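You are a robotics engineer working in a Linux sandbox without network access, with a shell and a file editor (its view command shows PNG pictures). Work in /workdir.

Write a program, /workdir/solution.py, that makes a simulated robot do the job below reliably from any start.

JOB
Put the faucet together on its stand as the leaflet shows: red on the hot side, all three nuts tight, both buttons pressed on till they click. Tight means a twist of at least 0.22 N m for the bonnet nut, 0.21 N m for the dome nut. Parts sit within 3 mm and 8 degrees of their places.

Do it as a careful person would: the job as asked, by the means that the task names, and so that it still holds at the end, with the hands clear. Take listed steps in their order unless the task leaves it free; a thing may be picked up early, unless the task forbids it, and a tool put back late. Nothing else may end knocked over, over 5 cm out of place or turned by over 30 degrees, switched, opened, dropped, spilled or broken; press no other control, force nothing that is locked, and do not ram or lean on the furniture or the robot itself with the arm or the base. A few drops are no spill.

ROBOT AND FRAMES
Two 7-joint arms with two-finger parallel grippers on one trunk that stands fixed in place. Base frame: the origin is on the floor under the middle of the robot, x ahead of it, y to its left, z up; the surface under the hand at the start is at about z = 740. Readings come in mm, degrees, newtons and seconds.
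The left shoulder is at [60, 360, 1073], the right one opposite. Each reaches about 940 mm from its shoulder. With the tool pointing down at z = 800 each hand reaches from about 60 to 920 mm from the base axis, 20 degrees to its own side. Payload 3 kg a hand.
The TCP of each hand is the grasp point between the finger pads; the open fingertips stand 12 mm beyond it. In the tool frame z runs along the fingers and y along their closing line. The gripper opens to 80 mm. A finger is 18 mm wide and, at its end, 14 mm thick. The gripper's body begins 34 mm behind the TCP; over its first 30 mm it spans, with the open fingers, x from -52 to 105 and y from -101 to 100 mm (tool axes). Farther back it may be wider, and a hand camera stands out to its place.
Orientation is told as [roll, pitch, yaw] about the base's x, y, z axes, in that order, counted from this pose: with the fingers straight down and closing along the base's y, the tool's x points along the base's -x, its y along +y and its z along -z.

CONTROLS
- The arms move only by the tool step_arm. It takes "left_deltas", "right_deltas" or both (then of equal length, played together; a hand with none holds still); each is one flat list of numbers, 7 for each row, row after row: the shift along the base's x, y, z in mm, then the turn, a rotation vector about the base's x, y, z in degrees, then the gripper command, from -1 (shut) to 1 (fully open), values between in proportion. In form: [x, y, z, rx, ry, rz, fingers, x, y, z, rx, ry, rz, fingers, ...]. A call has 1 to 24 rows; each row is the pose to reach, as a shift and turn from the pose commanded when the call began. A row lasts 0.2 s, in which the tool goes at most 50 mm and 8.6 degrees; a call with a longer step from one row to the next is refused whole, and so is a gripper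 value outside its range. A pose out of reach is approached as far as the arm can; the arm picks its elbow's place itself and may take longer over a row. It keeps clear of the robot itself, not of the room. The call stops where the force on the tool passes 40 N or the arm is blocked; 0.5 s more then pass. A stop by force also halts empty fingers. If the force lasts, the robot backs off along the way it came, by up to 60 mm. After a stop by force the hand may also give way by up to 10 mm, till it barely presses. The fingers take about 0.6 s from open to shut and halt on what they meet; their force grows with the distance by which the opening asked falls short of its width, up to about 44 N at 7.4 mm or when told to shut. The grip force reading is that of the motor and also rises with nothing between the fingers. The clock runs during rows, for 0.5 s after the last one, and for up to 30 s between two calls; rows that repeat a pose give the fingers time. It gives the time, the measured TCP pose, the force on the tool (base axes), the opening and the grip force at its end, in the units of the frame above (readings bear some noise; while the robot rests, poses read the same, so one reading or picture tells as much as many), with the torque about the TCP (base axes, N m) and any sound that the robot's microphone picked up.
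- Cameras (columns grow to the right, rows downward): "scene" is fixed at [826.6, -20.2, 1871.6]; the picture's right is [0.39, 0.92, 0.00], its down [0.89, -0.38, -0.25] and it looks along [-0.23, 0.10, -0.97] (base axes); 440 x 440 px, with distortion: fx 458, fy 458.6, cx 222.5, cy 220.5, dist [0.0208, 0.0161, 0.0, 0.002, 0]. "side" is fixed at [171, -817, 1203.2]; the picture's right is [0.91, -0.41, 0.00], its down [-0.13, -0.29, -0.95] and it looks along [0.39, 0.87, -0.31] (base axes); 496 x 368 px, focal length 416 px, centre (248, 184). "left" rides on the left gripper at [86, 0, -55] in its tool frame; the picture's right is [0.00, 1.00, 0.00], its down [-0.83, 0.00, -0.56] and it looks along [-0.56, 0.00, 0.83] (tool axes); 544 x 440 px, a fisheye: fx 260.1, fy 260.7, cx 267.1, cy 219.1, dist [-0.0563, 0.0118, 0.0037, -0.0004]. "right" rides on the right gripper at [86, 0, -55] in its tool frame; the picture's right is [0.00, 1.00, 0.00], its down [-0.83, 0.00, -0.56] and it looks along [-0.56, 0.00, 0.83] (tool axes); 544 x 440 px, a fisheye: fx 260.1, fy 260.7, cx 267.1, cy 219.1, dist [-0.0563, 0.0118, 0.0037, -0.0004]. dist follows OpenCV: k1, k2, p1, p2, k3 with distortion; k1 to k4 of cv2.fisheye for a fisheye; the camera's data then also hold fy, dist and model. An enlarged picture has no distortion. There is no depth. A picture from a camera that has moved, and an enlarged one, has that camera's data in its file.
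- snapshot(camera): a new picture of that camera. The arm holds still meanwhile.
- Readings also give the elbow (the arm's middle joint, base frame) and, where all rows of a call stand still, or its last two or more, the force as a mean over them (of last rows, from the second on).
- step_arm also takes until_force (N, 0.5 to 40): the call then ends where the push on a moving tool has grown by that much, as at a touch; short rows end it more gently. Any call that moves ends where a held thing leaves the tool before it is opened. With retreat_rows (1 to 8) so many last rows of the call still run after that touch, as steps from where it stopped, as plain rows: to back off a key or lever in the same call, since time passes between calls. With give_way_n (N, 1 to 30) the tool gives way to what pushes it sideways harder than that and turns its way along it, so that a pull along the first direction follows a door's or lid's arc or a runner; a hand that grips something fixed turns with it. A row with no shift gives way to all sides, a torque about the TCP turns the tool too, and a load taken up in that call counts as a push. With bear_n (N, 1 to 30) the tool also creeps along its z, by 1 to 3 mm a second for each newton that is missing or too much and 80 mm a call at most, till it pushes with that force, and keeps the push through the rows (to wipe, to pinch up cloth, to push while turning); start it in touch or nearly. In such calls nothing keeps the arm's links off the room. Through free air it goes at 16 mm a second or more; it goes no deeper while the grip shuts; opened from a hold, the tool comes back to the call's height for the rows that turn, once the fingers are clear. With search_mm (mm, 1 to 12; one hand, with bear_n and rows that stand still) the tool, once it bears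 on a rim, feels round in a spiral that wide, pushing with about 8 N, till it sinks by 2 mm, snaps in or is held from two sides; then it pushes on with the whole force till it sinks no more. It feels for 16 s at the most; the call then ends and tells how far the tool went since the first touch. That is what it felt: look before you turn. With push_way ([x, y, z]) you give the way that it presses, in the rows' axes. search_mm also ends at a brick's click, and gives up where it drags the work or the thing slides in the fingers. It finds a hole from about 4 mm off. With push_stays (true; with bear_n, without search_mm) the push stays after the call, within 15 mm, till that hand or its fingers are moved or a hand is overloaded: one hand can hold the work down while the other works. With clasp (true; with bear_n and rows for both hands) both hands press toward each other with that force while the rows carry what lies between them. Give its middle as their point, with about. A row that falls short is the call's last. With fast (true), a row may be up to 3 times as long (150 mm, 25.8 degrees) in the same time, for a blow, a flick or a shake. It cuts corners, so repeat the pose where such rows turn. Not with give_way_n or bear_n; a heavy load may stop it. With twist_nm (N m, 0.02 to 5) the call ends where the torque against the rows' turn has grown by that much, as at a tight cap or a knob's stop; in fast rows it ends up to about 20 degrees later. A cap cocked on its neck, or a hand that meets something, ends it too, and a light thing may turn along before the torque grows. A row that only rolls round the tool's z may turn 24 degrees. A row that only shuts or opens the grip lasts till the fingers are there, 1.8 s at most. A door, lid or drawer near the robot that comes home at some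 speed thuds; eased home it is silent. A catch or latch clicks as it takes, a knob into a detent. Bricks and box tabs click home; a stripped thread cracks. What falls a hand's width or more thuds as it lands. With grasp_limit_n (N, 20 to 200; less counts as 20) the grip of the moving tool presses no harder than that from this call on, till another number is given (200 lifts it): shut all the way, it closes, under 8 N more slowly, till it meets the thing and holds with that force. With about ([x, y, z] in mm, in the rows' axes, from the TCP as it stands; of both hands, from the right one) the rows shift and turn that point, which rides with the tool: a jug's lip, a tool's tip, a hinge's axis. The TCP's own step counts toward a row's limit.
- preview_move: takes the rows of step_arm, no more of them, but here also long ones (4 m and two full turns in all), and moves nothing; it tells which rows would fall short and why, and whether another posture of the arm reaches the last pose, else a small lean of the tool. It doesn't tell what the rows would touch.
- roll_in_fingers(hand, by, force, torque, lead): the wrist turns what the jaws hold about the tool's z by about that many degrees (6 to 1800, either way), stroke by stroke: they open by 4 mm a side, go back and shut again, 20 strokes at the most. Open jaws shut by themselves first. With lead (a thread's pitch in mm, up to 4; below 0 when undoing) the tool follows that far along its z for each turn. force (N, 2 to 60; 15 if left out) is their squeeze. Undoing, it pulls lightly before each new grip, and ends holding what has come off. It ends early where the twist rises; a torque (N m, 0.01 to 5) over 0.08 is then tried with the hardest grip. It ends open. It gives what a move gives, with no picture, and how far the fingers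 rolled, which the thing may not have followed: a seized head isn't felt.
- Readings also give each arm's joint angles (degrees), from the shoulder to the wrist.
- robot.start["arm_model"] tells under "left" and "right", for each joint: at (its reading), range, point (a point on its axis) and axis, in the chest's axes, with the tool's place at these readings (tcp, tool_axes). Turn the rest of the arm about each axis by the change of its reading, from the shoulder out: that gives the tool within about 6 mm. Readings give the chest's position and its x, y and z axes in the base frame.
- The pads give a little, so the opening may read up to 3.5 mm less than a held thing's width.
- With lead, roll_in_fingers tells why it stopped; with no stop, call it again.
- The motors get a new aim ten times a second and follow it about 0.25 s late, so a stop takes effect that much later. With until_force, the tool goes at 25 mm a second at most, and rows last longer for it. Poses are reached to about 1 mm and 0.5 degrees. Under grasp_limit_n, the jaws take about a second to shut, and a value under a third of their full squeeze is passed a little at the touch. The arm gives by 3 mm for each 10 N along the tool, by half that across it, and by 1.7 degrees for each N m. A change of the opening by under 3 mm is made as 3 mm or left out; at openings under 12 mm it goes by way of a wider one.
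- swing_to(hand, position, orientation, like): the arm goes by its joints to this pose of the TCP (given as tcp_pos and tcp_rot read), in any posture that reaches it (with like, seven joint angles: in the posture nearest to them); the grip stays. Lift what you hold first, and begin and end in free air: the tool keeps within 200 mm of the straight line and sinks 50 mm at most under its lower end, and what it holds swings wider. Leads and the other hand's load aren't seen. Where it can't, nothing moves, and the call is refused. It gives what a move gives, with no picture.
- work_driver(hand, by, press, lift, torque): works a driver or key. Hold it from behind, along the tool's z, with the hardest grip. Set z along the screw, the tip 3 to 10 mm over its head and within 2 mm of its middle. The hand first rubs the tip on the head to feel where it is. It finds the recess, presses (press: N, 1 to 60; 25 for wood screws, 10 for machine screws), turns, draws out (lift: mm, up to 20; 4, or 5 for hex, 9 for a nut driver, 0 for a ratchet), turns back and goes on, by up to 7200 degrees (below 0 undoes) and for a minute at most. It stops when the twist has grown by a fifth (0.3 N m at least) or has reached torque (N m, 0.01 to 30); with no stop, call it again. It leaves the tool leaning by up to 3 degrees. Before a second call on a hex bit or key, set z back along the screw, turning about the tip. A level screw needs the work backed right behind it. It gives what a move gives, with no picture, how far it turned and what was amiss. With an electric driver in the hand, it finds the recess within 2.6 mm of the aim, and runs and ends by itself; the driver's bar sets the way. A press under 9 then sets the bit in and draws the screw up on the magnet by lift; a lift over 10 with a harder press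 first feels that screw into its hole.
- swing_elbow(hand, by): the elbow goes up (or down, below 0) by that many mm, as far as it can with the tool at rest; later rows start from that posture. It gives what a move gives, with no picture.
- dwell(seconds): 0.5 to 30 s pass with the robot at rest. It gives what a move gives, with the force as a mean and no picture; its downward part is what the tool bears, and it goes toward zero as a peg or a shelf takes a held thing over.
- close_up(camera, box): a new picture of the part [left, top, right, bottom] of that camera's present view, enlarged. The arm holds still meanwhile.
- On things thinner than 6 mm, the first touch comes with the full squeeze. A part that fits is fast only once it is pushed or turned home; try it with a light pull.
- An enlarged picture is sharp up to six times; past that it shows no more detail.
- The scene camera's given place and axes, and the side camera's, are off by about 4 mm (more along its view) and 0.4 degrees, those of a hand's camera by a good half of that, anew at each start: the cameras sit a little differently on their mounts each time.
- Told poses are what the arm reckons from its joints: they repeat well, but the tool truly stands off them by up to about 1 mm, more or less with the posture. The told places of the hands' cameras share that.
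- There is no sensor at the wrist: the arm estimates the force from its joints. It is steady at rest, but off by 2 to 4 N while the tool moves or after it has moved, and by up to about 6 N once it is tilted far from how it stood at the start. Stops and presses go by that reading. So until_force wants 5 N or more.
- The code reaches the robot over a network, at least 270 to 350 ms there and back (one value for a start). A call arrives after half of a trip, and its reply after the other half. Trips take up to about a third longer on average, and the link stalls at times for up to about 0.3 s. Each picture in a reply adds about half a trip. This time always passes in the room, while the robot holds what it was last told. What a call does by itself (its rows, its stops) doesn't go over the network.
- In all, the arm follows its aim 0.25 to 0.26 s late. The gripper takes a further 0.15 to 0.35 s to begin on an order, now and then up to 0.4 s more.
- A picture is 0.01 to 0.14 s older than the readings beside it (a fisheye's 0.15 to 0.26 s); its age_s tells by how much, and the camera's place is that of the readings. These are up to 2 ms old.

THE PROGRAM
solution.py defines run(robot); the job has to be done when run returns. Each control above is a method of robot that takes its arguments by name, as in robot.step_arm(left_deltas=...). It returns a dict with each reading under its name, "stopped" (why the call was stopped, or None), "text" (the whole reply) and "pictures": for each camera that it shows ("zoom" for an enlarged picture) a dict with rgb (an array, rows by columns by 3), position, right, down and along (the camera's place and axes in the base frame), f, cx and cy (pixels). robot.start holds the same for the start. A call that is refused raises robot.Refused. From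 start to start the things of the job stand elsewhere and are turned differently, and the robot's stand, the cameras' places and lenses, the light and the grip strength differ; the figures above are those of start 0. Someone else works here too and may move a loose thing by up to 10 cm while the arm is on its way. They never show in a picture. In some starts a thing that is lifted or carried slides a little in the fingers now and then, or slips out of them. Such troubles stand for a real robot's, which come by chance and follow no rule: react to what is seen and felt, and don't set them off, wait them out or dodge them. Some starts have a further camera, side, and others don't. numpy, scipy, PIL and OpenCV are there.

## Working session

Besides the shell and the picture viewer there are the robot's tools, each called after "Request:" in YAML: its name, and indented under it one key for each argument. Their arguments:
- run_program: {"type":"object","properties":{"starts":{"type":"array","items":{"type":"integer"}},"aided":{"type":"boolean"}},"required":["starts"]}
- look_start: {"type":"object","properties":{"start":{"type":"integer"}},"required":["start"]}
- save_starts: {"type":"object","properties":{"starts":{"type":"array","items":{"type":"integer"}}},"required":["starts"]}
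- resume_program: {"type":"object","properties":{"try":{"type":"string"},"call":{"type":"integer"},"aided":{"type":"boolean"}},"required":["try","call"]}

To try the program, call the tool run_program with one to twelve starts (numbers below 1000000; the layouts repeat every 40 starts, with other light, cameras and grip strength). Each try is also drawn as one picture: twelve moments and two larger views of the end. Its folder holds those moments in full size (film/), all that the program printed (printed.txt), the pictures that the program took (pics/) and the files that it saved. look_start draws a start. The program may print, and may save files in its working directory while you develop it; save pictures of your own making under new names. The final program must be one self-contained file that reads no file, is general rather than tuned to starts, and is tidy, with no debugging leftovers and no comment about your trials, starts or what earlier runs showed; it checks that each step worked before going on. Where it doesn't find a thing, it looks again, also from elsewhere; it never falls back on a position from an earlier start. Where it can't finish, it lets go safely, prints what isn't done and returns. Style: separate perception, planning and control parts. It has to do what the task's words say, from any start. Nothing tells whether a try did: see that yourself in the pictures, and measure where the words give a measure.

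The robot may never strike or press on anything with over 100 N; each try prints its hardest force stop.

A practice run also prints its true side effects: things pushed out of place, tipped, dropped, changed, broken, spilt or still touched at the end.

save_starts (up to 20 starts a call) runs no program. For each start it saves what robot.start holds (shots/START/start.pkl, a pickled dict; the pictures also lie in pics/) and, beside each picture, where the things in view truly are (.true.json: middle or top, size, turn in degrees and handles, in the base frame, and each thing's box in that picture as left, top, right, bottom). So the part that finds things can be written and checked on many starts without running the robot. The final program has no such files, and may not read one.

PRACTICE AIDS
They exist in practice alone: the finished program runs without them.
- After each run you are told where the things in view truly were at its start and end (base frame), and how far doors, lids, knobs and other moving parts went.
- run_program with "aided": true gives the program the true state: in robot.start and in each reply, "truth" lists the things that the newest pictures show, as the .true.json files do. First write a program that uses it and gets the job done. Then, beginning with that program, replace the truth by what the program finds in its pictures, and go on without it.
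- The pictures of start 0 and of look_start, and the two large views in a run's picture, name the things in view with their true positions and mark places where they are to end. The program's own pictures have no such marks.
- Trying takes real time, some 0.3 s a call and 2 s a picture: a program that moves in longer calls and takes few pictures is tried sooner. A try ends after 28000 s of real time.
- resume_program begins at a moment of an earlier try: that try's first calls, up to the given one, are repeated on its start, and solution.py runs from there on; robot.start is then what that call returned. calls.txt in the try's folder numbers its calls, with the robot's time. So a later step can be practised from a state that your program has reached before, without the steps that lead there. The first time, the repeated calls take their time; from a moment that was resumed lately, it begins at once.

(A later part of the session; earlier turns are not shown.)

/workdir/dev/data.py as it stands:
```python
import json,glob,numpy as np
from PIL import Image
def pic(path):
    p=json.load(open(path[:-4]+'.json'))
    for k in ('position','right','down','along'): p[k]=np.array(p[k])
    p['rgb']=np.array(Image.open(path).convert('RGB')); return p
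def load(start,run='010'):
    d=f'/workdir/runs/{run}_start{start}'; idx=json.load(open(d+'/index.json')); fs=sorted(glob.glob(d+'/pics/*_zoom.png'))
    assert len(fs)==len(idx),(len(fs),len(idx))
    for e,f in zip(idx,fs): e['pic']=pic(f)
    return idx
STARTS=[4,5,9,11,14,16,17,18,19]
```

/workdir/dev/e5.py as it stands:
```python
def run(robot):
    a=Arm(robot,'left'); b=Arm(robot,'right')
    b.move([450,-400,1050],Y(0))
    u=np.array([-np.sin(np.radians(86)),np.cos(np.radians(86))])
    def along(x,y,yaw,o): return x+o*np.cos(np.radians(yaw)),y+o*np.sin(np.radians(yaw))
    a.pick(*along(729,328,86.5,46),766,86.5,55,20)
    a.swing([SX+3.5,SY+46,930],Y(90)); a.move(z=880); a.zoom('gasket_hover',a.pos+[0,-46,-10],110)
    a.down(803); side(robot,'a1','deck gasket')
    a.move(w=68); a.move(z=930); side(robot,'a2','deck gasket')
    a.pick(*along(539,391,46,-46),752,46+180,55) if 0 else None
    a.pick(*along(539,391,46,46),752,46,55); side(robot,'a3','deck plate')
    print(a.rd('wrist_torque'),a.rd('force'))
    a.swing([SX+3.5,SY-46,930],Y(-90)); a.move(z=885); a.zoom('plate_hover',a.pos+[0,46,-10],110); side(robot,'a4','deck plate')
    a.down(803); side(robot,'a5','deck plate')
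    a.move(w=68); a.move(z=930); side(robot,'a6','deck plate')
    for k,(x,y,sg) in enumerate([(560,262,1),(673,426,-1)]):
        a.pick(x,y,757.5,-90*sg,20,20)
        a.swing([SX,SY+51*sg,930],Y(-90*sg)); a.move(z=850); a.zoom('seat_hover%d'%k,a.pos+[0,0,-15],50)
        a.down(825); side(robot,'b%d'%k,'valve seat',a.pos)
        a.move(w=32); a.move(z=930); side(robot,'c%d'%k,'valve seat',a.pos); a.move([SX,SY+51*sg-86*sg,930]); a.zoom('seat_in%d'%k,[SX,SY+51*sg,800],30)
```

View /tmp/m1.png

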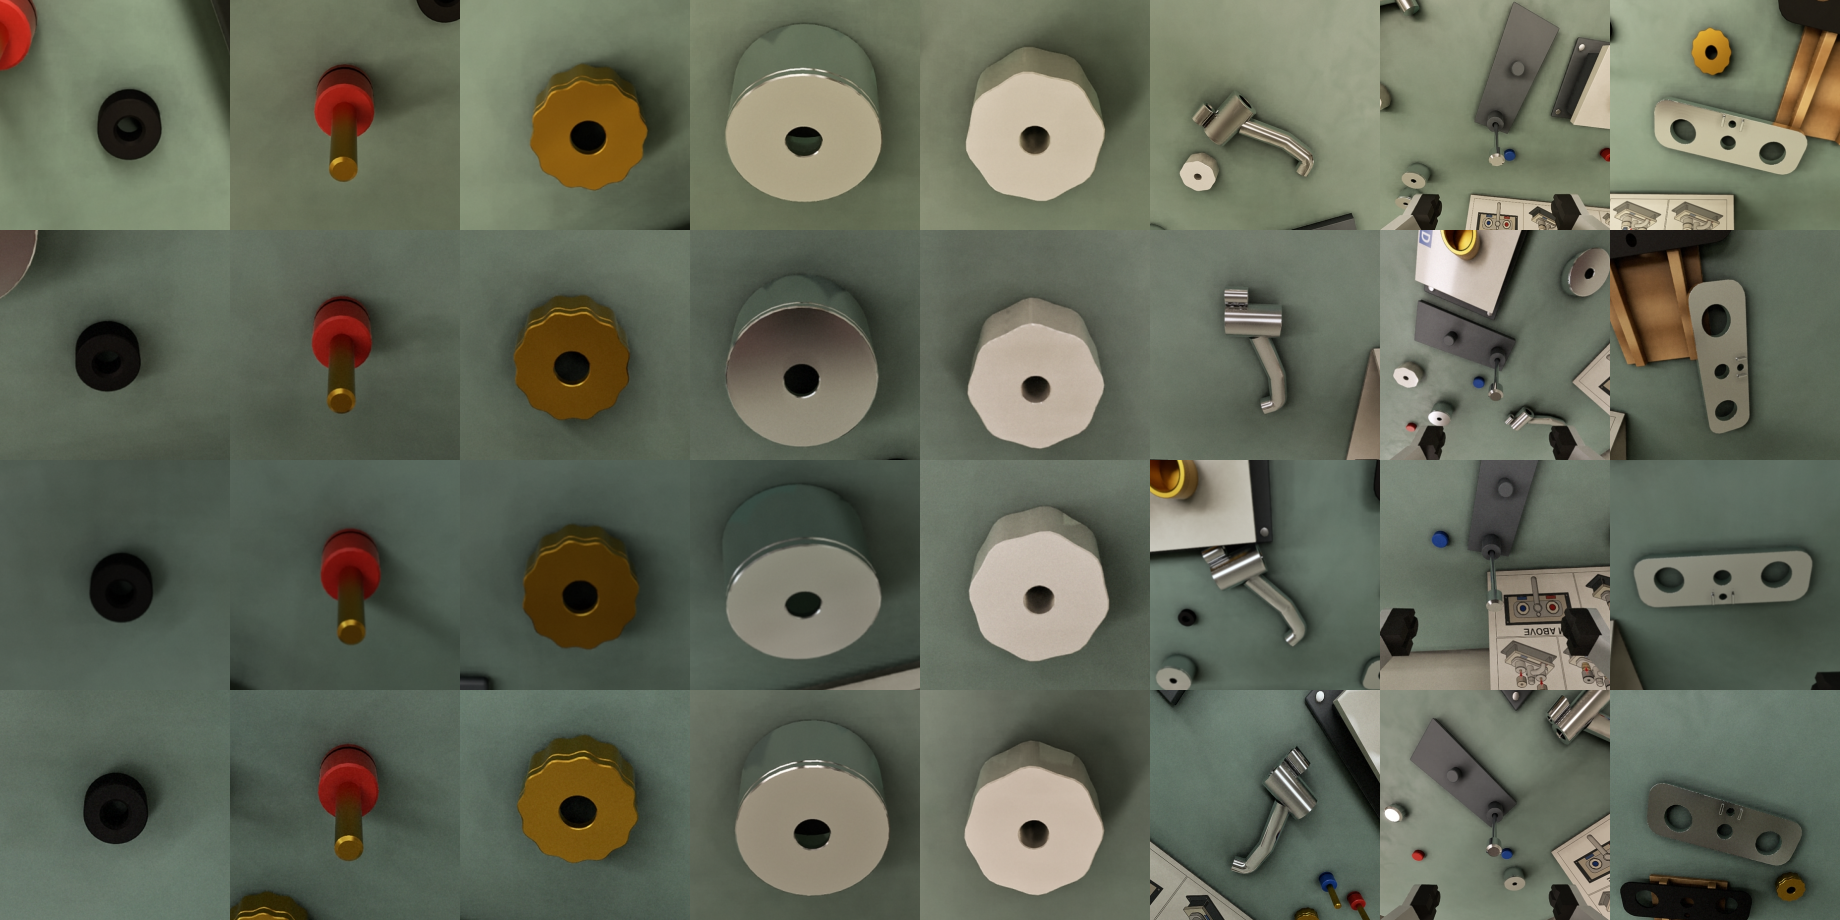

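```bash
cd /workdir/dev && cat > p1_geometry.py <<'EOF'
"""Put a two-handle faucet together on its stand, in the leaflet's order.

Parts of the program: geometry, shapes (the parts' drawings), perception (finding
shapes in the hand cameras' pictures), planning (grasps that are free and in reach),
control (the arms' motions) and the job's steps.  Units: mm, degrees, N and N m.
"""
from dataclasses import dataclass, field
from functools import cached_property

import cv2
import numpy as np
from scipy.spatial.transform import Rotation

# ======================================================================== geometry

X, Y, Z = np.eye(3)
TOOL_DOWN = np.diag([-1.0, 1.0, -1.0])


def unit(v):
    v = np.asarray(v, float)
    return v / np.maximum(np.linalg.norm(v, axis=-1, keepdims=True), 1e-9)


def turn(rotvec):
    """The rotation matrix of a rotation vector in degrees."""
    return Rotation.from_rotvec(rotvec, degrees=True).as_matrix()


def rotvec_of(rotation):
    return Rotation.from_matrix(rotation).as_rotvec(degrees=True)


def turn_between(a, b):
    """The least rotation that takes direction a to direction b."""
    axis = np.cross(a, b)
    return turn(unit(axis) * np.degrees(np.arctan2(np.linalg.norm(axis), np.dot(a, b))))


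def frame(position=(0, 0, 0), rotation=None):
    pose = np.eye(4)
    pose[:3, 3] = position
    if rotation is not None:
        pose[:3, :3] = rotation
    return pose


def inverse(pose):
    return frame(-pose[:3, 3] @ pose[:3, :3], pose[:3, :3].T)


def carry(pose, points):
    """Points of a frame, told in that frame's parent."""
    return np.asarray(points, float) @ pose[:3, :3].T + pose[:3, 3]


def shifted(pose, shift):
    return frame(pose[:3, 3] + shift, pose[:3, :3])


def at_height(pose, z):
    return shifted(pose, Z * (z - pose[2, 3]))


def heading(direction):
    return np.degrees(np.arctan2(direction[1], direction[0]))


def tilt_of(pose):
    return np.degrees(np.arccos(np.clip(pose[2, 2], -1, 1)))


def apart(a, b):
    """The level distance between two poses."""
    return np.linalg.norm(a[:2, 3] - b[:2, 3])


def wrap(angle, period=360.0):
    return (angle + period / 2) % period - period / 2


def ramp(value, low, high):
    return np.clip((value - low) / (high - low), 0, 1)


class Cylinder:
    def __init__(self, start, end, radius):
        self.start, self.end, self.radius = np.array(start, float), np.array(end, float), radius
        self.length = np.linalg.norm(self.end - self.start)
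        self.axis = unit(self.end - self.start)

    def distance(self, points):
        offset = points - (self.start + self.end) / 2
        along = offset @ self.axis
        out = np.sqrt(np.maximum(np.sum(offset ** 2, -1) - along ** 2, 0)) - self.radius
        past = np.abs(along) - self.length / 2
        return np.hypot(np.maximum(out, 0), np.maximum(past, 0)) + np.minimum(np.maximum(out, past), 0)

    def skin(self, spacing):
        rings = [(self.radius, z) for z in np.linspace(0, self.length, int(self.length / spacing) + 2)]
        rings += [(r, z) for r in np.arange(1, self.radius, spacing) for z in (0, self.length)]
        points = np.vstack([circle(r, z, count=max(6, int(6.3 * r / spacing)))[0] for r, z in rings])
        return carry(frame(self.start, turn_between(Z, self.axis)), points)

    def outline(self, eye):
        """The two straight edges that an eye sees at the cylinder's sides."""
        toward = eye - self.start - self.axis * ((eye - self.start) @ self.axis)
        near = min(self.radius / max(np.linalg.norm(toward), 1e-6), 1.0)
        across = np.cross(self.axis, unit(toward)) * np.sqrt(1 - near ** 2)
        sides = [self.radius * (unit(toward) * near + way * across) for way in (1, -1)]
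        return [line(self.start + side, self.end + side, 2.5) for side in sides]


class Box:
    def __init__(self, low, high):
        self.low, self.high = np.array(low, float), np.array(high, float)

    def distance(self, points):
        past = np.maximum(self.low - points, points - self.high)
        return np.linalg.norm(np.maximum(past, 0), axis=-1) + np.minimum(past.max(-1), 0)

    def skin(self, spacing):
        ticks = [np.linspace(a, b, int((b - a) / spacing) + 2) for a, b in zip(self.low, self.high)]
        points = np.stack(np.meshgrid(*ticks), -1).reshape(-1, 3)
        return points[self.distance(points) > -1e-6]


def line(start, end, spacing=4.0):
    """An edge, as points and their tangents."""
    start, end = np.array(start, float), np.array(end, float)
    count = max(2, int(np.linalg.norm(end - start) / spacing))
    steps = (np.arange(count)[:, None] + 0.5) / count
    return start + steps * (end - start), np.tile(unit(end - start), (count, 1))


def loop(points):
    return points, unit(np.roll(points, -1, 0) - np.roll(points, 1, 0))


def circle(radius, z, x=0.0, y=0.0, count=36, lobes=0, depth=0.0):
    angle = (np.arange(count) + 0.5) * 2 * np.pi / count
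    radius = radius - depth * (1 - np.cos(lobes * angle)) / 2
    return loop(np.stack([x + radius * np.cos(angle), y + radius * np.sin(angle), z + 0 * angle], 1))


def rectangle(x0, x1, y0, y1, z, spacing=4.0, corner=0.0):
    return [line((x0 + corner, y, z), (x1 - corner, y, z), spacing) for y in (y0, y1)] + \
           [line((x, y0 + corner, z), (x, y1 - corner, z), spacing) for x in (x0, x1)]


def patch(x0, x1, y0, y1, z, spacing=3.0):
    """Points that fill a level rectangle."""
    xs, ys = np.meshgrid(np.arange(x0 + 1, x1, spacing), np.arange(y0 + 1, y1, spacing))
    return np.stack([xs.ravel(), ys.ravel(), np.full(xs.size, float(z))], 1)


def band(inner, outer, z, x=0.0, y=0.0):
    """Points that fill a level ring."""
    return np.vstack([circle(r, z, x, y, max(8, int(3 * r)))[0] for r in np.arange(inner, outer + 0.1, 1.5)])


def border(x0, x1, y0, y1, z):
    """Points just outside a level rectangle."""
    return np.vstack([edge[0] for gap in (4, 7) for edge in rectangle(x0 - gap, x1 + gap, y0 - gap, y1 + gap, z)])


EOF
cat > p2_shapes.py <<'EOF'
# ========================================================================== shapes

TABLE_Z = 740.0
DECK_HEIGHT = 50.0
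VALVE_Y, VALVE_TOP, POST_TOP, ROD_X = 51.0, 30.0, 75.0, 22.0


@dataclass(eq=False)
class Shape:
    """A rigid thing in its own frame: z is up and 0 at its foot."""
    name: str
    solids: list
    edges: list = field(default_factory=list)      # sharp edges, as points and tangents
    barrels: list = field(default_factory=list)    # cylinders whose sides show as edges
    paint: list = field(default_factory=list)      # (colour, weight, points); below 0: not that colour
    period: float = 0.0                            # it looks the same after this turn; 0 if round
    rests: tuple = (frame(),)                      # its poses when it lies at the table's origin

    @cached_property
    def skin(self):
        return np.vstack([solid.skin(4.0) for solid in self.solids])

    @cached_property
    def height(self):
        return self.skin[:, 2].max()

    @cached_property
    def radius(self):
        return np.linalg.norm(self.skin[:, :2], axis=1).max()

    def distance(self, points):
        return np.min([solid.distance(points) for solid in self.solids], axis=0)

    def outline(self, eye):
        curves = self.edges + [edge for barrel in self.barrels for edge in barrel.outline(eye)]
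        return np.vstack([curve[0] for curve in curves]), np.vstack([curve[1] for curve in curves])


def upright(radius, low, high, x=0.0, y=0.0):
    return Cylinder((x, y, low), (x, y, high), radius)


def disc_paint(colour, inner, outer, z):
    return [(colour, 1.0, band(inner + 1.5, outer - 1.5, z)), (colour, -1.0, band(outer + 4, outer + 7, z))]


def make_stand():
    """Its origin is where the post meets the deck; the hot side is +y and the spout points to -x."""
    valves = [upright(13.8, 0, VALVE_TOP, y=y) for y in (VALVE_Y, -VALVE_Y)]
    hot, cold = (-40.5, -29.7, 34.2, 67.9, 0), (-40.5, -29.7, -67.9, -34.2, 0)
    deck = (-42.2, 46, -100, 100, 0)
    blank = patch(*deck, spacing=5)
    return Shape(
        'stand',
        [Box((-42.2, -100, -10), (46, 100, 0)), Box((-35, -90, -46), (39, 90, -10)),
         Box((-52, -115, -50), (52, 115, -45)), upright(7.9, 0, 63), upright(5, 63, POST_TOP), *valves],
        rectangle(*deck) + rectangle(*hot, 2) + rectangle(*cold, 2),
        [upright(7.8, 14, 58)] + [upright(13.75, 13, 27, y=y) for y in (VALVE_Y, -VALVE_Y)],
        [('white', 0.6, blank[(np.abs(blank[:, 0] - 2) > 22) | (np.abs(blank[:, 1]) > 75)]),
         ('white', -0.6, border(*deck)), ('red', 0.25, patch(*hot)), ('blue', 0.25, patch(*cold)),
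         ('brass', 0.2, np.vstack([band(1, 9, 0, y=y) for y in (VALVE_Y, 0, -VALVE_Y)]))],
        360, (frame(Z * DECK_HEIGHT),))


def make_strip(name, colour, thickness, ribs=()):
    """The gasket and the deck plate: the origin is the middle hole, and the small hole lies at +x."""
    holes = [(14.7, 0, VALVE_Y), (14.7, 0, -VALVE_Y), (8.7, 0, 0), (4.0, ROD_X, 0)]
    outer = (-24, 31, -83, 83, thickness)
    face = patch(-22, 30, -78, 79, thickness)
    for radius, x, y in holes:
        face = face[np.hypot(face[:, 0] - x, face[:, 1] - y) > radius + 1.5]
    return Shape(
        name, [Box((-24, -83, 0), (31, 83, thickness)), *ribs],
        rectangle(*outer, corner=16) + [circle(r, thickness, x, y, 32 if r > 5 else 20) for r, x, y in holes],
        [], [(colour, 1.0, face), (colour, -0.5, border(*outer)),
             (colour, -0.5, np.vstack([band(1, 10, thickness, y=y) for y in (VALVE_Y, -VALVE_Y)]))], 360)


def make_cartridge(colour):
    return Shape(
        colour + ' cartridge', [upright(9.9, 0, 20), upright(4, 20, 59)],
        [circle(9.8, 19.3), circle(9.8, 0.6), circle(3.9, 58.2, count=16)],
        [upright(9.9, 1, 19), upright(4, 24, 57)], disc_paint(colour, 2.5, 10, 16))


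def make_button(colour):
    return Shape(colour + ' button', [upright(11, 0, 11)], [circle(10.9, 9.6), circle(10.9, 0.4)],
                 [upright(11, 1, 9)], disc_paint(colour, -0.5, 11, 9))


def make_spout():
    """Its origin is under the hub; the outlet is at -x and the lift rod's guide at +x."""
    bends = [(-13, 0, 32), (-58, 0, 55), (-96, 0, 60), (-108, 0, 42)]
    tubes = [Cylinder(a, b, 10) for a, b in zip(bends, bends[1:])]
    hub, guide = upright(15, 0, 50), upright(6.5, 0, 20, ROD_X)
    solids = [hub, guide, *tubes]
    plane = patch(-130, 45, -15, 85, 0, 2.0)[:, [0, 2, 1]]
    gap = np.min([solid.distance(plane) for solid in solids], axis=0)
    rests = tuple(frame(Z * 15, turn(Y * -2.7) @ turn(X * way)) for way in (90, -90))
    return Shape(
        'spout', solids, [circle(15, 0), circle(15, 50), circle(6.5, 0, ROD_X, count=16),
                          circle(6.5, 20, ROD_X, count=16)],
        solids, [('pale', 1.0, plane[gap < -3]), ('pale', -1.0, plane[(gap > 3) & (gap < 9)])], 360, rests)


STAND = make_stand()
GASKET = make_strip('gasket', 'black', 3)
PLATE = make_strip('deck plate', 'pale', 9, [Box((18, y - 1.5, 9), (30, y + 1.5, 14)) for y in (-10, 10)])
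SEAT = Shape('valve seat', [upright(9.9, 0, 10)], [circle(9.8, 9.7), circle(9.8, 0.3)],
             [upright(9.9, 1, 9)], disc_paint('black', 3, 10, 6))
CARTRIDGES = {colour: make_cartridge(colour) for colour in ('red', 'blue')}
BONNET = Shape('bonnet nut', [upright(17, 0, 16)],
               [circle(18, 15.7, count=72, lobes=12, depth=1.2), circle(5.3, 15.7, count=24)],
               [], disc_paint('brass', 6, 17, 16), 30)
SPOUT = make_spout()
DOME = Shape('dome nut', [upright(14, 0, 14), upright(11, 14, 17)], [circle(11, 17), circle(14, 14)],
             [], disc_paint('pale', -0.5, 13, 16))
SLEEVE = Shape('trim sleeve', [upright(22.4, 0, 30)], [circle(22.2, 29.8, count=60), circle(5.3, 30, count=24)],
               [], disc_paint('pale', 6, 22, 30))
HANDLE = Shape('handle', [upright(20.5, 0, 24)],
               [circle(21, 23.7, count=64, lobes=8, depth=1.5), circle(4.7, 24, count=24)],
               [], disc_paint('pale', 5, 20, 24), 45)
BUTTONS = {colour: make_button(colour) for colour in ('red', 'blue')}
ROD = Shape('lift rod', [upright(2.5, 0, 100), upright(7.5, 100, 116)], [circle(7.4, 114.5), circle(7.4, 101)],
            [upright(2.5, 28, 98), upright(7.5, 102, 114)])
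ROD_SOCKET = np.array([55.0, 0.0, 12.0])
HOLDER = Shape('rod holder', [Box((-75, -31, 0), (75, 31, 10)), upright(11, 10, 36, ROD_SOCKET[0]),
                              upright(8, 10, 30, -20)],
               rectangle(-75, 75, -31, 31, 10), [],
               [('slate', 1.0, patch(-74, 75, -30, 31, 10)), ('slate', -1.0, border(-75, 75, -31, 31, 10))], 180)
RACK = Shape('rack', [Box((-70, -48, 0), (70, 48, 6))] + [Box((-70, y - 5, 6), (70, y + 5, 18)) for y in (-29, 29)],
             rectangle(-70, 70, -48, 48, 6), [],
             [('brass', 1.0, patch(-69, 70, -47, 48, 8)), ('brass', -1.0, border(-70, 70, -48, 48, 8))], 180)
LEAFLET = Shape('leaflet', [Box((-2, -212, 0), (2, 212, 300))],
                [line((0, -210, 0), (0, 210, 0), 8)] + [line((0, y, 0), (0, y, 90)) for y in (-210, 210)], [],
                [('white', 1.0, patch(2, 14, -205, 205, 0)[:, [2, 1, 0]]),
                 ('white', -0.7, patch(-28, -6, -205, 205, 0)[:, [2, 1, 0]]),
                 ('white', -0.3, np.vstack([patch(2, 14, y, y + 24, 0) for y in (-240, 216)])[:, [2, 1, 0]])],
                360, (frame(Z * 2, turn(Y * 35)),))


@dataclass(eq=False)
class Thing:
    shape: Shape
    pose: np.ndarray
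    score: float = 0.0

    @property
    def position(self):
        return self.pose[:3, 3]

    @property
    def skin(self):
        return carry(self.pose, self.shape.skin)

    @property
    def middle(self):
        return carry(self.pose, (self.shape.skin.min(0) + self.shape.skin.max(0)) / 2)

    def distance(self, points):
        return self.shape.distance(carry(inverse(self.pose), points))


FINGERTIP = 12.0
PALM = [Box((-20, -101, -62), (20, 101, -35)), Box((-29, -102, -112), (29, 102, -62)),
        Box((-53, -15, -86), (-28, 15, -45)), Box((73, -16, -88), (111, 16, -49)), Box((28, -8, -102), (76, 8, -70))]


def gripper(opening):
    """The hand's shape in the tool frame."""
    fingers = []
    for way in (1, -1):
        for width, inner, outer, back, front in ((9, 0, 14.5, -9, FINGERTIP), (10.5, 6, 21, -18, -9),
                                                 (11, 10, 27, -36, -18)):
            near, far = sorted(way * (opening / 2 + y) for y in (inner, outer))
            fingers.append(Box((-width, near, back), (width, far, front)))
    return Shape('gripper', fingers + PALM)


EOF
cat > p3_perception.py <<'EOF'
# ====================================================================== perception

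EDGE_CONTRAST = 1.6     # grey levels a pixel: weaker slopes are grain


class Camera:
    """What has been learned about a hand's camera."""

    def __init__(self):
        self.mount = frame()                        # its true place in the frame that it is told to have
        self.table_colour = np.full(3, 128.0)


class View:
    """An enlarged picture (so without distortion), with the hand that took it."""

    def __init__(self, picture, camera, hand=None):
        self.rgb = picture['rgb'].astype(np.float32)
        self.told = frame(picture['position'], np.stack([picture[k] for k in ('right', 'down', 'along')], 1))
        self.focal, self.centre = picture['f'], np.array([picture['cx'], picture['cy']])
        self.camera, self.hand = camera, hand
        self.size = np.array(self.rgb.shape[1::-1])

    @property
    def pose(self):
        return self.told @ self.camera.mount

    @property
    def eye(self):
        return self.pose[:3, 3]

    @cached_property
    def smooth(self):
        return cv2.GaussianBlur(self.rgb, (0, 0), 0.9)

    @cached_property
    def slopes(self):
        soft = cv2.GaussianBlur(self.rgb, (0, 0), 1.5)
        return [cv2.Sobel(soft, -1, dx, 1 - dx, scale=1 / 8) for dx in (1, 0)]

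    @cached_property
    def colours(self):
        """How much each pixel is of each colour, judged against the green table."""
        r, g, b = np.log((cv2.GaussianBlur(self.rgb, (0, 0), 1.2) + 8) / (self.camera.table_colour + 8)).T
        warm, cool, light = (r - g).T, (b - g).T, np.maximum(np.maximum(r, g), b).T
        red = ramp(warm + 0.8 * np.minimum(cool, 0), 0.3, 0.55)
        blue = ramp(cool - warm, 0.25, 0.5)
        brass = ramp(-cool, 0.17, 0.33) * (1 - red)
        black = ramp(-light, 0.7, 1.0) * (1 - brass) * (1 - red) * (1 - blue)
        plain = np.clip(1 - red - blue - brass - black, 0, 1)
        grey = ramp(warm + 0.3 * cool, 0.0, 0.13) * plain
        maps = dict(red=red, blue=blue, brass=brass, black=black,
                    pale=np.maximum(grey, ramp(light, 0.15, 0.5) * plain),
                    white=grey * ramp(light, -0.1, 0.15), slate=grey * ramp(-light, 0.05, 0.25))
        return {name: np.ascontiguousarray(value, np.float32) for name, value in maps.items()}

    def project(self, points):
        """The pixels of points of the base frame, and the size of a pixel there."""
        local = carry(inverse(self.pose), points)
        depth = np.maximum(local[..., 2:], 1e-3)
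        return self.centre + self.focal * local[..., :2] / depth, depth[..., 0] / self.focal

    def margin(self, pixels):
        return np.minimum(pixels, self.size - 1 - pixels).min(-1)

    def shows(self, point, margin=10):
        return self.margin(self.project(point)[0]) > margin

    def hidden(self, points, screens):
        """Which of the points lie behind one of the screens or the hand."""
        steps = np.geomspace(0.8, 130, 36)[None, :, None]
        rays = points[:, None] + steps * unit(self.eye - points)[:, None]
        blocked = np.zeros(len(points), bool)
        for thing in screens:
            blocked |= (thing.distance(rays) < -0.25).any(1)
        if self.hand is not None:
            local = carry(inverse(self.hand.pose), rays)
            blocked |= np.min([solid.distance(local) for solid in self.hand.shape.solids[:7]], axis=(0, 2)) < 0.5
        return blocked


def sample(image, pixels):
    pixels = np.clip(pixels, -1e4, 1e4).astype(np.float32)
    return cv2.remap(image, pixels[..., 0], pixels[..., 1], cv2.INTER_LINEAR, borderMode=cv2.BORDER_REPLICATE)


class Trace:
    """The visible edges of a thing, as they should lie in one view."""

    def __init__(self, view, thing, screens=()):
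        self.view = view
        points, tangents = thing.shape.outline(carry(inverse(thing.pose), view.eye))
        seen = view.margin(view.project(carry(thing.pose, points))[0]) > 4
        seen[seen] = ~view.hidden(carry(thing.pose, points[seen]), [thing, *screens])
        self.own, self.tangents = points[seen], tangents[seen]
        self.place(thing.pose)

    def place(self, pose):
        self.points = carry(pose, self.own)
        self.pixels, self.scale = self.view.project(self.points)
        self.along = unit(self.view.project(self.points + 0.1 * self.tangents @ pose[:3, :3].T)[0] - self.pixels)
        self.normals = np.stack([-self.along[:, 1], self.along[:, 0]], 1)
        # How far each edge moves across itself in the picture (in mm at its depth) as its point moves.
        camera = self.view.pose[:3, :3]
        slant = np.sum(self.normals * (self.pixels - self.view.centre), 1) / self.view.focal
        self.pull = np.column_stack([self.normals, -slant]) @ camera.T

    def measure(self, reach):
        """How far (mm) across each edge the picture's own edge lies, and whether there is one."""
        span = max(2.0, reach / np.median(self.scale))
        steps = np.arange(-np.ceil(span) - 1.5, np.ceil(span) + 1.6, 0.5)
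        across = self.pixels[:, None] + self.normals[:, None] * steps[None, :, None]
        profile = sum(sample(self.view.smooth, across + k * self.along[:, None]) for k in (-2, -1, 0, 1, 2)) / 5
        slope = np.linalg.norm(profile[:, 2:] - profile[:, :-2], axis=2) / np.sqrt(3)
        before, middle, after = slope[:, :-2], slope[:, 1:-1], slope[:, 2:]
        steps = steps[2:-2]
        peaks = np.sqrt(middle) * (middle >= np.maximum(before, after)) * np.exp(-0.5 * (steps / span) ** 2)
        pick = np.arange(len(peaks)), peaks.argmax(1)
        bend = np.minimum(before[pick] - 2 * middle[pick] + after[pick], -1e-6)
        offset = steps[pick[1]] + 0.25 * (before[pick] - after[pick]) / bend
        return offset * self.scale, (peaks[pick] > 0) & (middle[pick] > EDGE_CONTRAST)

    def agreement(self):
        """For each point, how well an edge of the picture lies on it: 0 to 1."""
        offset, found = self.measure(0.8)
        return found * np.exp(-0.5 * (offset / np.maximum(0.35, 0.6 * self.scale)) ** 2)

    def support(self, shifts):
        """The summed strength of the picture's edges under the trace, for each shift of the thing."""
        pixels = self.view.project(self.points + shifts[:, None])[0]
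        slope = sum(sample(image, pixels) * self.normals[:, k, None] for k, image in enumerate(self.view.slopes))
        return np.tanh(np.linalg.norm(slope, axis=2) / 8).sum(1)


def traces_of(thing, views, screens=()):
    return [trace for trace in (Trace(view, thing, screens) for view in views) if len(trace.own) >= 8]


def nudged(pose, change, axes):
    """A pose shifted and turned about its origin by six numbers, told in the given axes."""
    return frame(pose[:3, 3] + axes @ change[:3], turn(axes @ change[3:]) @ pose[:3, :3])


def levers(pull, arms, axes):
    return np.hstack([pull @ axes, np.radians(np.cross(arms, pull)) @ axes])


def fit(thing, views, slack, screens=(), reach=2.5, axes=np.eye(3), camera=None):
    """The thing moved till its edges lie on the pictures' edges; its score tells how well they do.

    slack is how far it may plausibly be off: three shifts and three turns in the given axes.
    Given a camera (the one that took the views), its mount is fitted along with the thing.
    """
    slack = np.maximum(np.concatenate([slack, [2.5, 2.5, 2.5, 0.3, 0.3, 0.3] if camera else []]), 1e-3)
    change, result = np.zeros(len(slack)), Thing(thing.shape, thing.pose)
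    traces = traces_of(result, views, screens)
    for round_, now in enumerate(np.geomspace(reach, 0.5, 8)):
        if round_ == 4:
            traces = traces_of(result, views, screens)
        if not traces:
            return result
        rows, misses, weights, tolerances = [], [], [], []
        for trace in traces:
            offset, found = trace.measure(now)
            row = levers(trace.pull, trace.points - result.position, axes)
            if camera:
                row = np.hstack([row, -levers(trace.pull, trace.points - trace.view.eye, trace.view.pose[:3, :3])])
            rows.append(row)
            misses.append(offset)
            weights.append(found * min(1.0, 30 / len(offset)) / (0.06 + 0.3 * trace.scale) ** 2)
            tolerances.append(np.maximum(now / 3, 0.4 * trace.scale))
        rows, misses, weights, tolerances = map(np.concatenate, (rows, misses, weights, tolerances))
        step = np.zeros(len(slack))
        for _ in range(6):
            trust = weights / (1 + ((misses - rows @ step) / tolerances) ** 2)
            step = np.linalg.solve(rows.T @ (rows * trust[:, None]) + np.diag(slack ** -2.0),
                                   rows.T @ (trust * misses) - change / slack ** 2)
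        change += step
        result.pose = nudged(thing.pose, change[:6], axes)
        if camera:
            camera.mount = nudged(frame(), change[6:], np.eye(3))
        for trace in traces:
            trace.place(result.pose)
    agreement = np.concatenate([trace.agreement() for trace in traces])
    result.score = agreement.sum() / max(len(agreement), 30)
    return result


def slide_onto_edges(thing, views, shifts, screens=()):
    """The thing at that one of the shifts where the most edges lie under its own."""
    traces = traces_of(thing, views, screens)
    if not traces:
        return Thing(thing.shape, thing.pose)
    support = sum(trace.support(shifts) for trace in traces) / max(30, sum(len(trace.own) for trace in traces))
    return Thing(thing.shape, shifted(thing.pose, shifts[support.argmax()]), support.max())


def grid(first, second, span, spacing):
    """Shifts that fill a square along two directions."""
    ticks = np.arange(-span, span + 1e-6, spacing)
    return (ticks[:, None, None] * first + ticks[None, :, None] * second).reshape(-1, 3)


def paint_score(thing, views, screens=()):
    """How well the colours in the views suit the thing: about 1 at best."""
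    total = 0.0
    for colour, weight, points in thing.shape.paint:
        points = carry(thing.pose, points[::len(points) // 80 + 1])
        values = []
        for view in views:
            pixels = view.project(points)[0]
            seen = (view.margin(pixels) > 1) & ~view.hidden(points, screens)
            values.append(sample(view.colours[colour], pixels[None])[0][seen])
        values = np.concatenate(values)
        total += weight * (values.mean() if len(values) else 0.0)
    return total


class Mosaic:
    """The views' colours, laid out on level planes as if seen from straight above."""

    def __init__(self, views, low, high, spacing):
        self.views, self.low, self.spacing = views, np.array(low, float), spacing
        ticks = [np.arange(a, b, spacing) for a, b in zip(low, high)]
        self.cells = np.stack(np.meshgrid(*ticks, [0.0], indexing='ij'), -1)[:, :, 0]
        self.planes = {}

    def layer(self, colour, z):
        z = 8 * round(z / 8)
        if z not in self.planes:
            cells, looks = self.cells + Z * z, []
            for view in self.views:
                pixels = view.project(cells)[0].astype(np.float32)
                weight = ramp(view.margin(pixels), 0, 15) * unit(view.eye - cells)[..., 2] ** 10
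                looks.append((view, pixels, weight.astype(np.float32)))
            self.planes[z] = looks
        looks = self.planes[z]
        return sum(sample(view.colours[colour], pixels) * weight for view, pixels, weight in looks) / \
            np.maximum(sum(weight for _, _, weight in looks), 1e-6)

    def candidates(self, shape, count, floor=TABLE_Z):
        """The poses on a level floor at which the colours suit the shape best."""
        best = np.full(self.cells.shape[:2], -np.inf)
        chosen, poses = np.zeros(best.shape, int), []
        height = carry(shape.rests[0], shape.paint[0][2])[:, 2].mean()
        layers = {colour: self.layer(colour, floor + height) for colour in {entry[0] for entry in shape.paint}}
        hub = np.append(carry(shape.rests[0], shape.paint[0][2]).mean(0)[:2], 0) * (shape.period > 90)
        for rest in shape.rests:
            hub[1] = carry(rest, shape.paint[0][2])[:, 1].mean() * (shape.period > 90)
            for yaw in np.arange(0, shape.period, 5) if shape.period > 90 else [0]:
                pose = frame(rotation=turn(Z * yaw)) @ shifted(rest, -hub)
                score = sum(cv2.filter2D(layer, -1, self.kernel(shape, pose, colour), borderType=cv2.BORDER_CONSTANT)
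                            for colour, layer in layers.items())
                chosen[score > best] = len(poses)
                best = np.maximum(best, score)
                poses.append(pose)
        found = []
        for _ in range(count):
            cell = np.unravel_index(best.argmax(), best.shape)
            if best[cell] < 0.15:
                break
            found.append(Thing(shape, shifted(poses[chosen[cell]], self.cells[cell] + Z * floor), best[cell]))
            best[np.linalg.norm(self.cells - self.cells[cell], axis=2) < min(shape.radius + 4, 30)] = -np.inf
        return found

    def kernel(self, shape, pose, colour):
        entries = [(weight, np.rint(carry(pose, points)[:, :2] / self.spacing).astype(int))
                   for name, weight, points in shape.paint if name == colour]
        half = np.max([np.abs(cells).max(0) for _, cells in entries], axis=0)
        kernel = np.zeros(2 * half + 1, np.float32)
        for weight, cells in entries:
            np.add.at(kernel, tuple((cells + half).T), weight / len(cells))
        return kernel


EOF
cat > lib.py <<'EOF'
import glob,os
_d=os.path.dirname(os.path.abspath(__file__))
for _f in sorted(glob.glob(_d+'/p[0-9]_*.py')): exec(compile(open(_f).read(),_f,'exec'))
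EOF
cat > viz.py <<'EOF'
from lib import *
from PIL import Image
def overlay(view,things,screens=(),crop=None,size=None,gamma=1):
    im=(255*(view.rgb/255)**(1/gamma)).astype(np.uint8)
    pts=[Trace(view,t,screens).pixels for t in things]
    allp=np.vstack(pts) if pts and sum(map(len,pts)) else np.array([[0,0],[543,543.]])
    if crop is None: x0,y0,w=0,0,im.shape[1]
    else:
        c=(allp.min(0)+allp.max(0))/2; w=(allp.max(0)-allp.min(0)).max()*crop; x0,y0=c-w/2
    size=size or int(w); k=size/w
    im=cv2.warpAffine(im,np.array([[k,0,-x0*k],[0,k,-y0*k]],float),(size,size),flags=cv2.INTER_CUBIC)
    for P in pts:
        for u in P: cv2.circle(im,tuple((((u-[x0,y0])*k)*16).astype(int).tolist()),10,(255,0,255),-1,cv2.LINE_AA,4)
    return im
def sheet(ims,cols,out='/tmp/m1.png'):
    h,w=ims[0].shape[:2]; rows=(len(ims)+cols-1)//cols; M=np.zeros((rows*h,cols*w,3),np.uint8)
    for k,im in enumerate(ims): M[k//cols*h:k//cols*h+h,k%cols*w:k%cols*w+w]=cv2.resize(im,(w,h))
    Image.fromarray(M).save(out)
EOF
cat > t2.py <<'EOF'
from viz import *
import data,time,pickle
np.set_printoptions(precision=2,suppress=True,linewidth=160)
out={}
for s in data.STARTS:
    idx=data.load(s); cams={h:Camera() for h in('left','right')}
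    for e in idx: e['view']=View(e['pic'],cams[e['hand']],Thing(gripper(80),frame(e['tcp'],np.array(e['R']))))
    for h in cams: cams[h].table_colour=np.median(np.concatenate([e['view'].rgb[::4,::4].reshape(-1,3) for e in idx if e['tag']=='survey' and e['hand']==h]),0)
    V=[e['view'] for e in idx if e['tag']=='survey']
    t=time.time(); M=Mosaic(V,(260,-700),(1020,680),3.0); C=M.candidates(STAND,2); t1=time.time()-t
    st=C[0]; res={}
    for h in cams:
        W=[e['view'] for e in idx if e['tag']=='cal' and e['hand']==h]
        a=max((slide_onto_edges(Thing(STAND,nudged(st.pose,np.array([0,0,0,0,0,y]),np.eye(3))),W[:2],grid(X,Y,8,1)) for y in (-4,-2,0,2,4)),key=lambda t:t.score)
        a=fit(a,W,[5,5,0,0,0,3],reach=6,camera=cams[h]); res[h]=a
        per=np.array([ (lambda f:np.r_[f.position-a.position,heading(f.pose[:,0])-heading(a.pose[:,0])])(fit(a,[w],[2,2,2,0,0,1],reach=1.5)) for w in W])
        print(s,h,[round(c.score,2) for c in C],a.position,round(heading(a.pose[:,0]),2),'score %.2f'%a.score,'mount',cams[h].mount[:3,3],rotvec_of(cams[h].mount[:3,:3]),'perview',per.std(0),'t %.1f %.1f'%(t1,time.time()-t))
    out[s]=dict(stand=res['right'].pose,mount={h:cams[h].mount for h in cams},table={h:cams[h].table_colour for h in cams})
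pickle.dump(out,open('cal.pkl','wb'))
EOF
python3 t2.py
```

```text
4 left [np.float64(0.71), np.float64(0.37)] [625.2  -50.55 790.  ] -0.04 score 0.86 mount [-2.93  2.41 -1.78] [ 0.14 -0.19 -0.01] perview [0.06 0.17 0.23 0.02] t 2.0 2.6
4 right [np.float64(0.71), np.float64(0.37)] [625.74 -50.12 790.  ] -0.13 score 0.83 mount [ 0.75  0.7  -0.1 ] [0.2  0.04 0.09] perview [0.12 0.25 0.27 0.04] t 2.0 3.2
5 left [np.float64(0.79), np.float64(0.39)] [625.62   0.09 790.  ] -0.04 score 0.83 mount [-1.33  0.23 -1.83] [ 0.24  0.07 -0.17] perview [0.14 0.17 0.42 0.03] t 1.9 2.5
5 right [np.float64(0.79), np.float64(0.39)] [625.15   0.45 790.  ] -0.08 score 0.87 mount [ 0.96 -0.65  1.22] [-0.27  0.08 -0.27] perview [0.1  0.15 0.18 0.06] t 1.9 3.0
9 left [np.float64(0.76), np.float64(0.4)] [624.9  -99.71 790.  ] 0.01 score 0.84 mount [-0.01  2.64 -2.34] [ 0.3  -0.12 -0.  ] perview [0.15 0.15 0.22 0.01] t 1.9 2.4
9 right [np.float64(0.76), np.float64(0.4)] [ 626.04 -100.01  790.  ] -0.16 score 0.84 mount [ 2.33  2.04 -0.85] [0.21 0.05 0.2 ] perview [0.18 0.14 0.24 0.03] t 1.9 3.0
11 left [np.float64(0.77), np.float64(0.4)] [625.96   0.39 790.  ] -0.07 score 0.76 mount [-0.23 -0.64  1.68] [ 0.16 -0.02  0.04] perview [0.22 0.38 0.16 0.03] t 1.9 2.4
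11 right [np.float64(0.77), np.float64(0.4)] [624.61  -0.09 790.  ] 0.06 score 0.71 mount [ 0.8  -0.73  5.47] [ 0.01  0.12 -0.15] perview [0.26 0.28 0.24 0.04] t 1.9 3.0
14 left [np.float64(0.78), np.float64(0.39)] [624.89  99.03 790.  ] -0.11 score 0.82 mount [ 0.59 -0.77 -2.08] [-0.24  0.13  0.07] perview [0.07 0.21 0.38 0.04] t 1.9 2.4
14 right [np.float64(0.78), np.float64(0.39)] [624.68  98.73 790.  ] -0.19 score 0.86 mount [-1.21 -3.23 -5.09] [0.2  0.24 0.15] perview [0.08 0.23 0.19 0.05] t 1.9 3.0
16 left [np.float64(0.75), np.float64(0.4)] [676.07  50.72 790.  ] -0.21 score 0.77 mount [-0.22  1.02 -1.97] [ 0.01 -0.1  -0.04] perview [0.19 0.31 0.45 0.09] t 1.8 2.2
16 right [np.float64(0.75), np.float64(0.4)] [677.28  48.84 790.  ] -0.37 score 0.82 mount [-0.49  1.28  1.98] [-0.   -0.19  0.38] perview [0.24 0.38 0.21 0.07] t 1.8 2.5
17 left [np.float64(0.83), np.float64(0.42)] [624.74 100.05 790.  ] -0.17 score 0.88 mount [1.7  1.36 1.92] [ 0.07 -0.29  0.07] perview [0.07 0.17 0.22 0.04] t 1.9 2.5
17 right [np.float64(0.83), np.float64(0.42)] [625.11  98.2  790.  ] -0.22 score 0.83 mount [-1.63  1.01 -1.95] [0.18 0.18 0.11] perview [0.21 0.14 0.46 0.04] t 1.9 3.0
18 left [np.float64(0.75), np.float64(0.36)] [625.12   0.31 790.  ] -0.11 score 0.79 mount [ 0.14  2.25 -4.72] [-0.33 -0.06 -0.15] perview [0.39 0.18 0.28 0.04] t 1.9 2.4
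18 right [np.float64(0.75), np.float64(0.36)] [625.53  -0.43 790.  ] -0.11 score 0.88 mount [-0.29 -1.34 -0.19] [ 0.05 -0.01  0.17] perview [0.09 0.23 0.22 0.01] t 1.9 3.0
19 left [np.float64(0.83), np.float64(0.4)] [624.85  99.83 790.  ] -0.09 score 0.86 mount [-0.73  4.56 -1.29] [ 0.2   0.06 -0.02] perview [0.1  0.17 0.29 0.04] t 1.8 2.4
19 right [np.float64(0.83), np.float64(0.4)] [623.42  99.67 790.  ] -0.27 score 0.79 mount [ 1.   -1.37 -1.34] [-0.21 -0.38  0.27] perview [0.51 0.57 0.16 0.02] t 1.8 3.0
```

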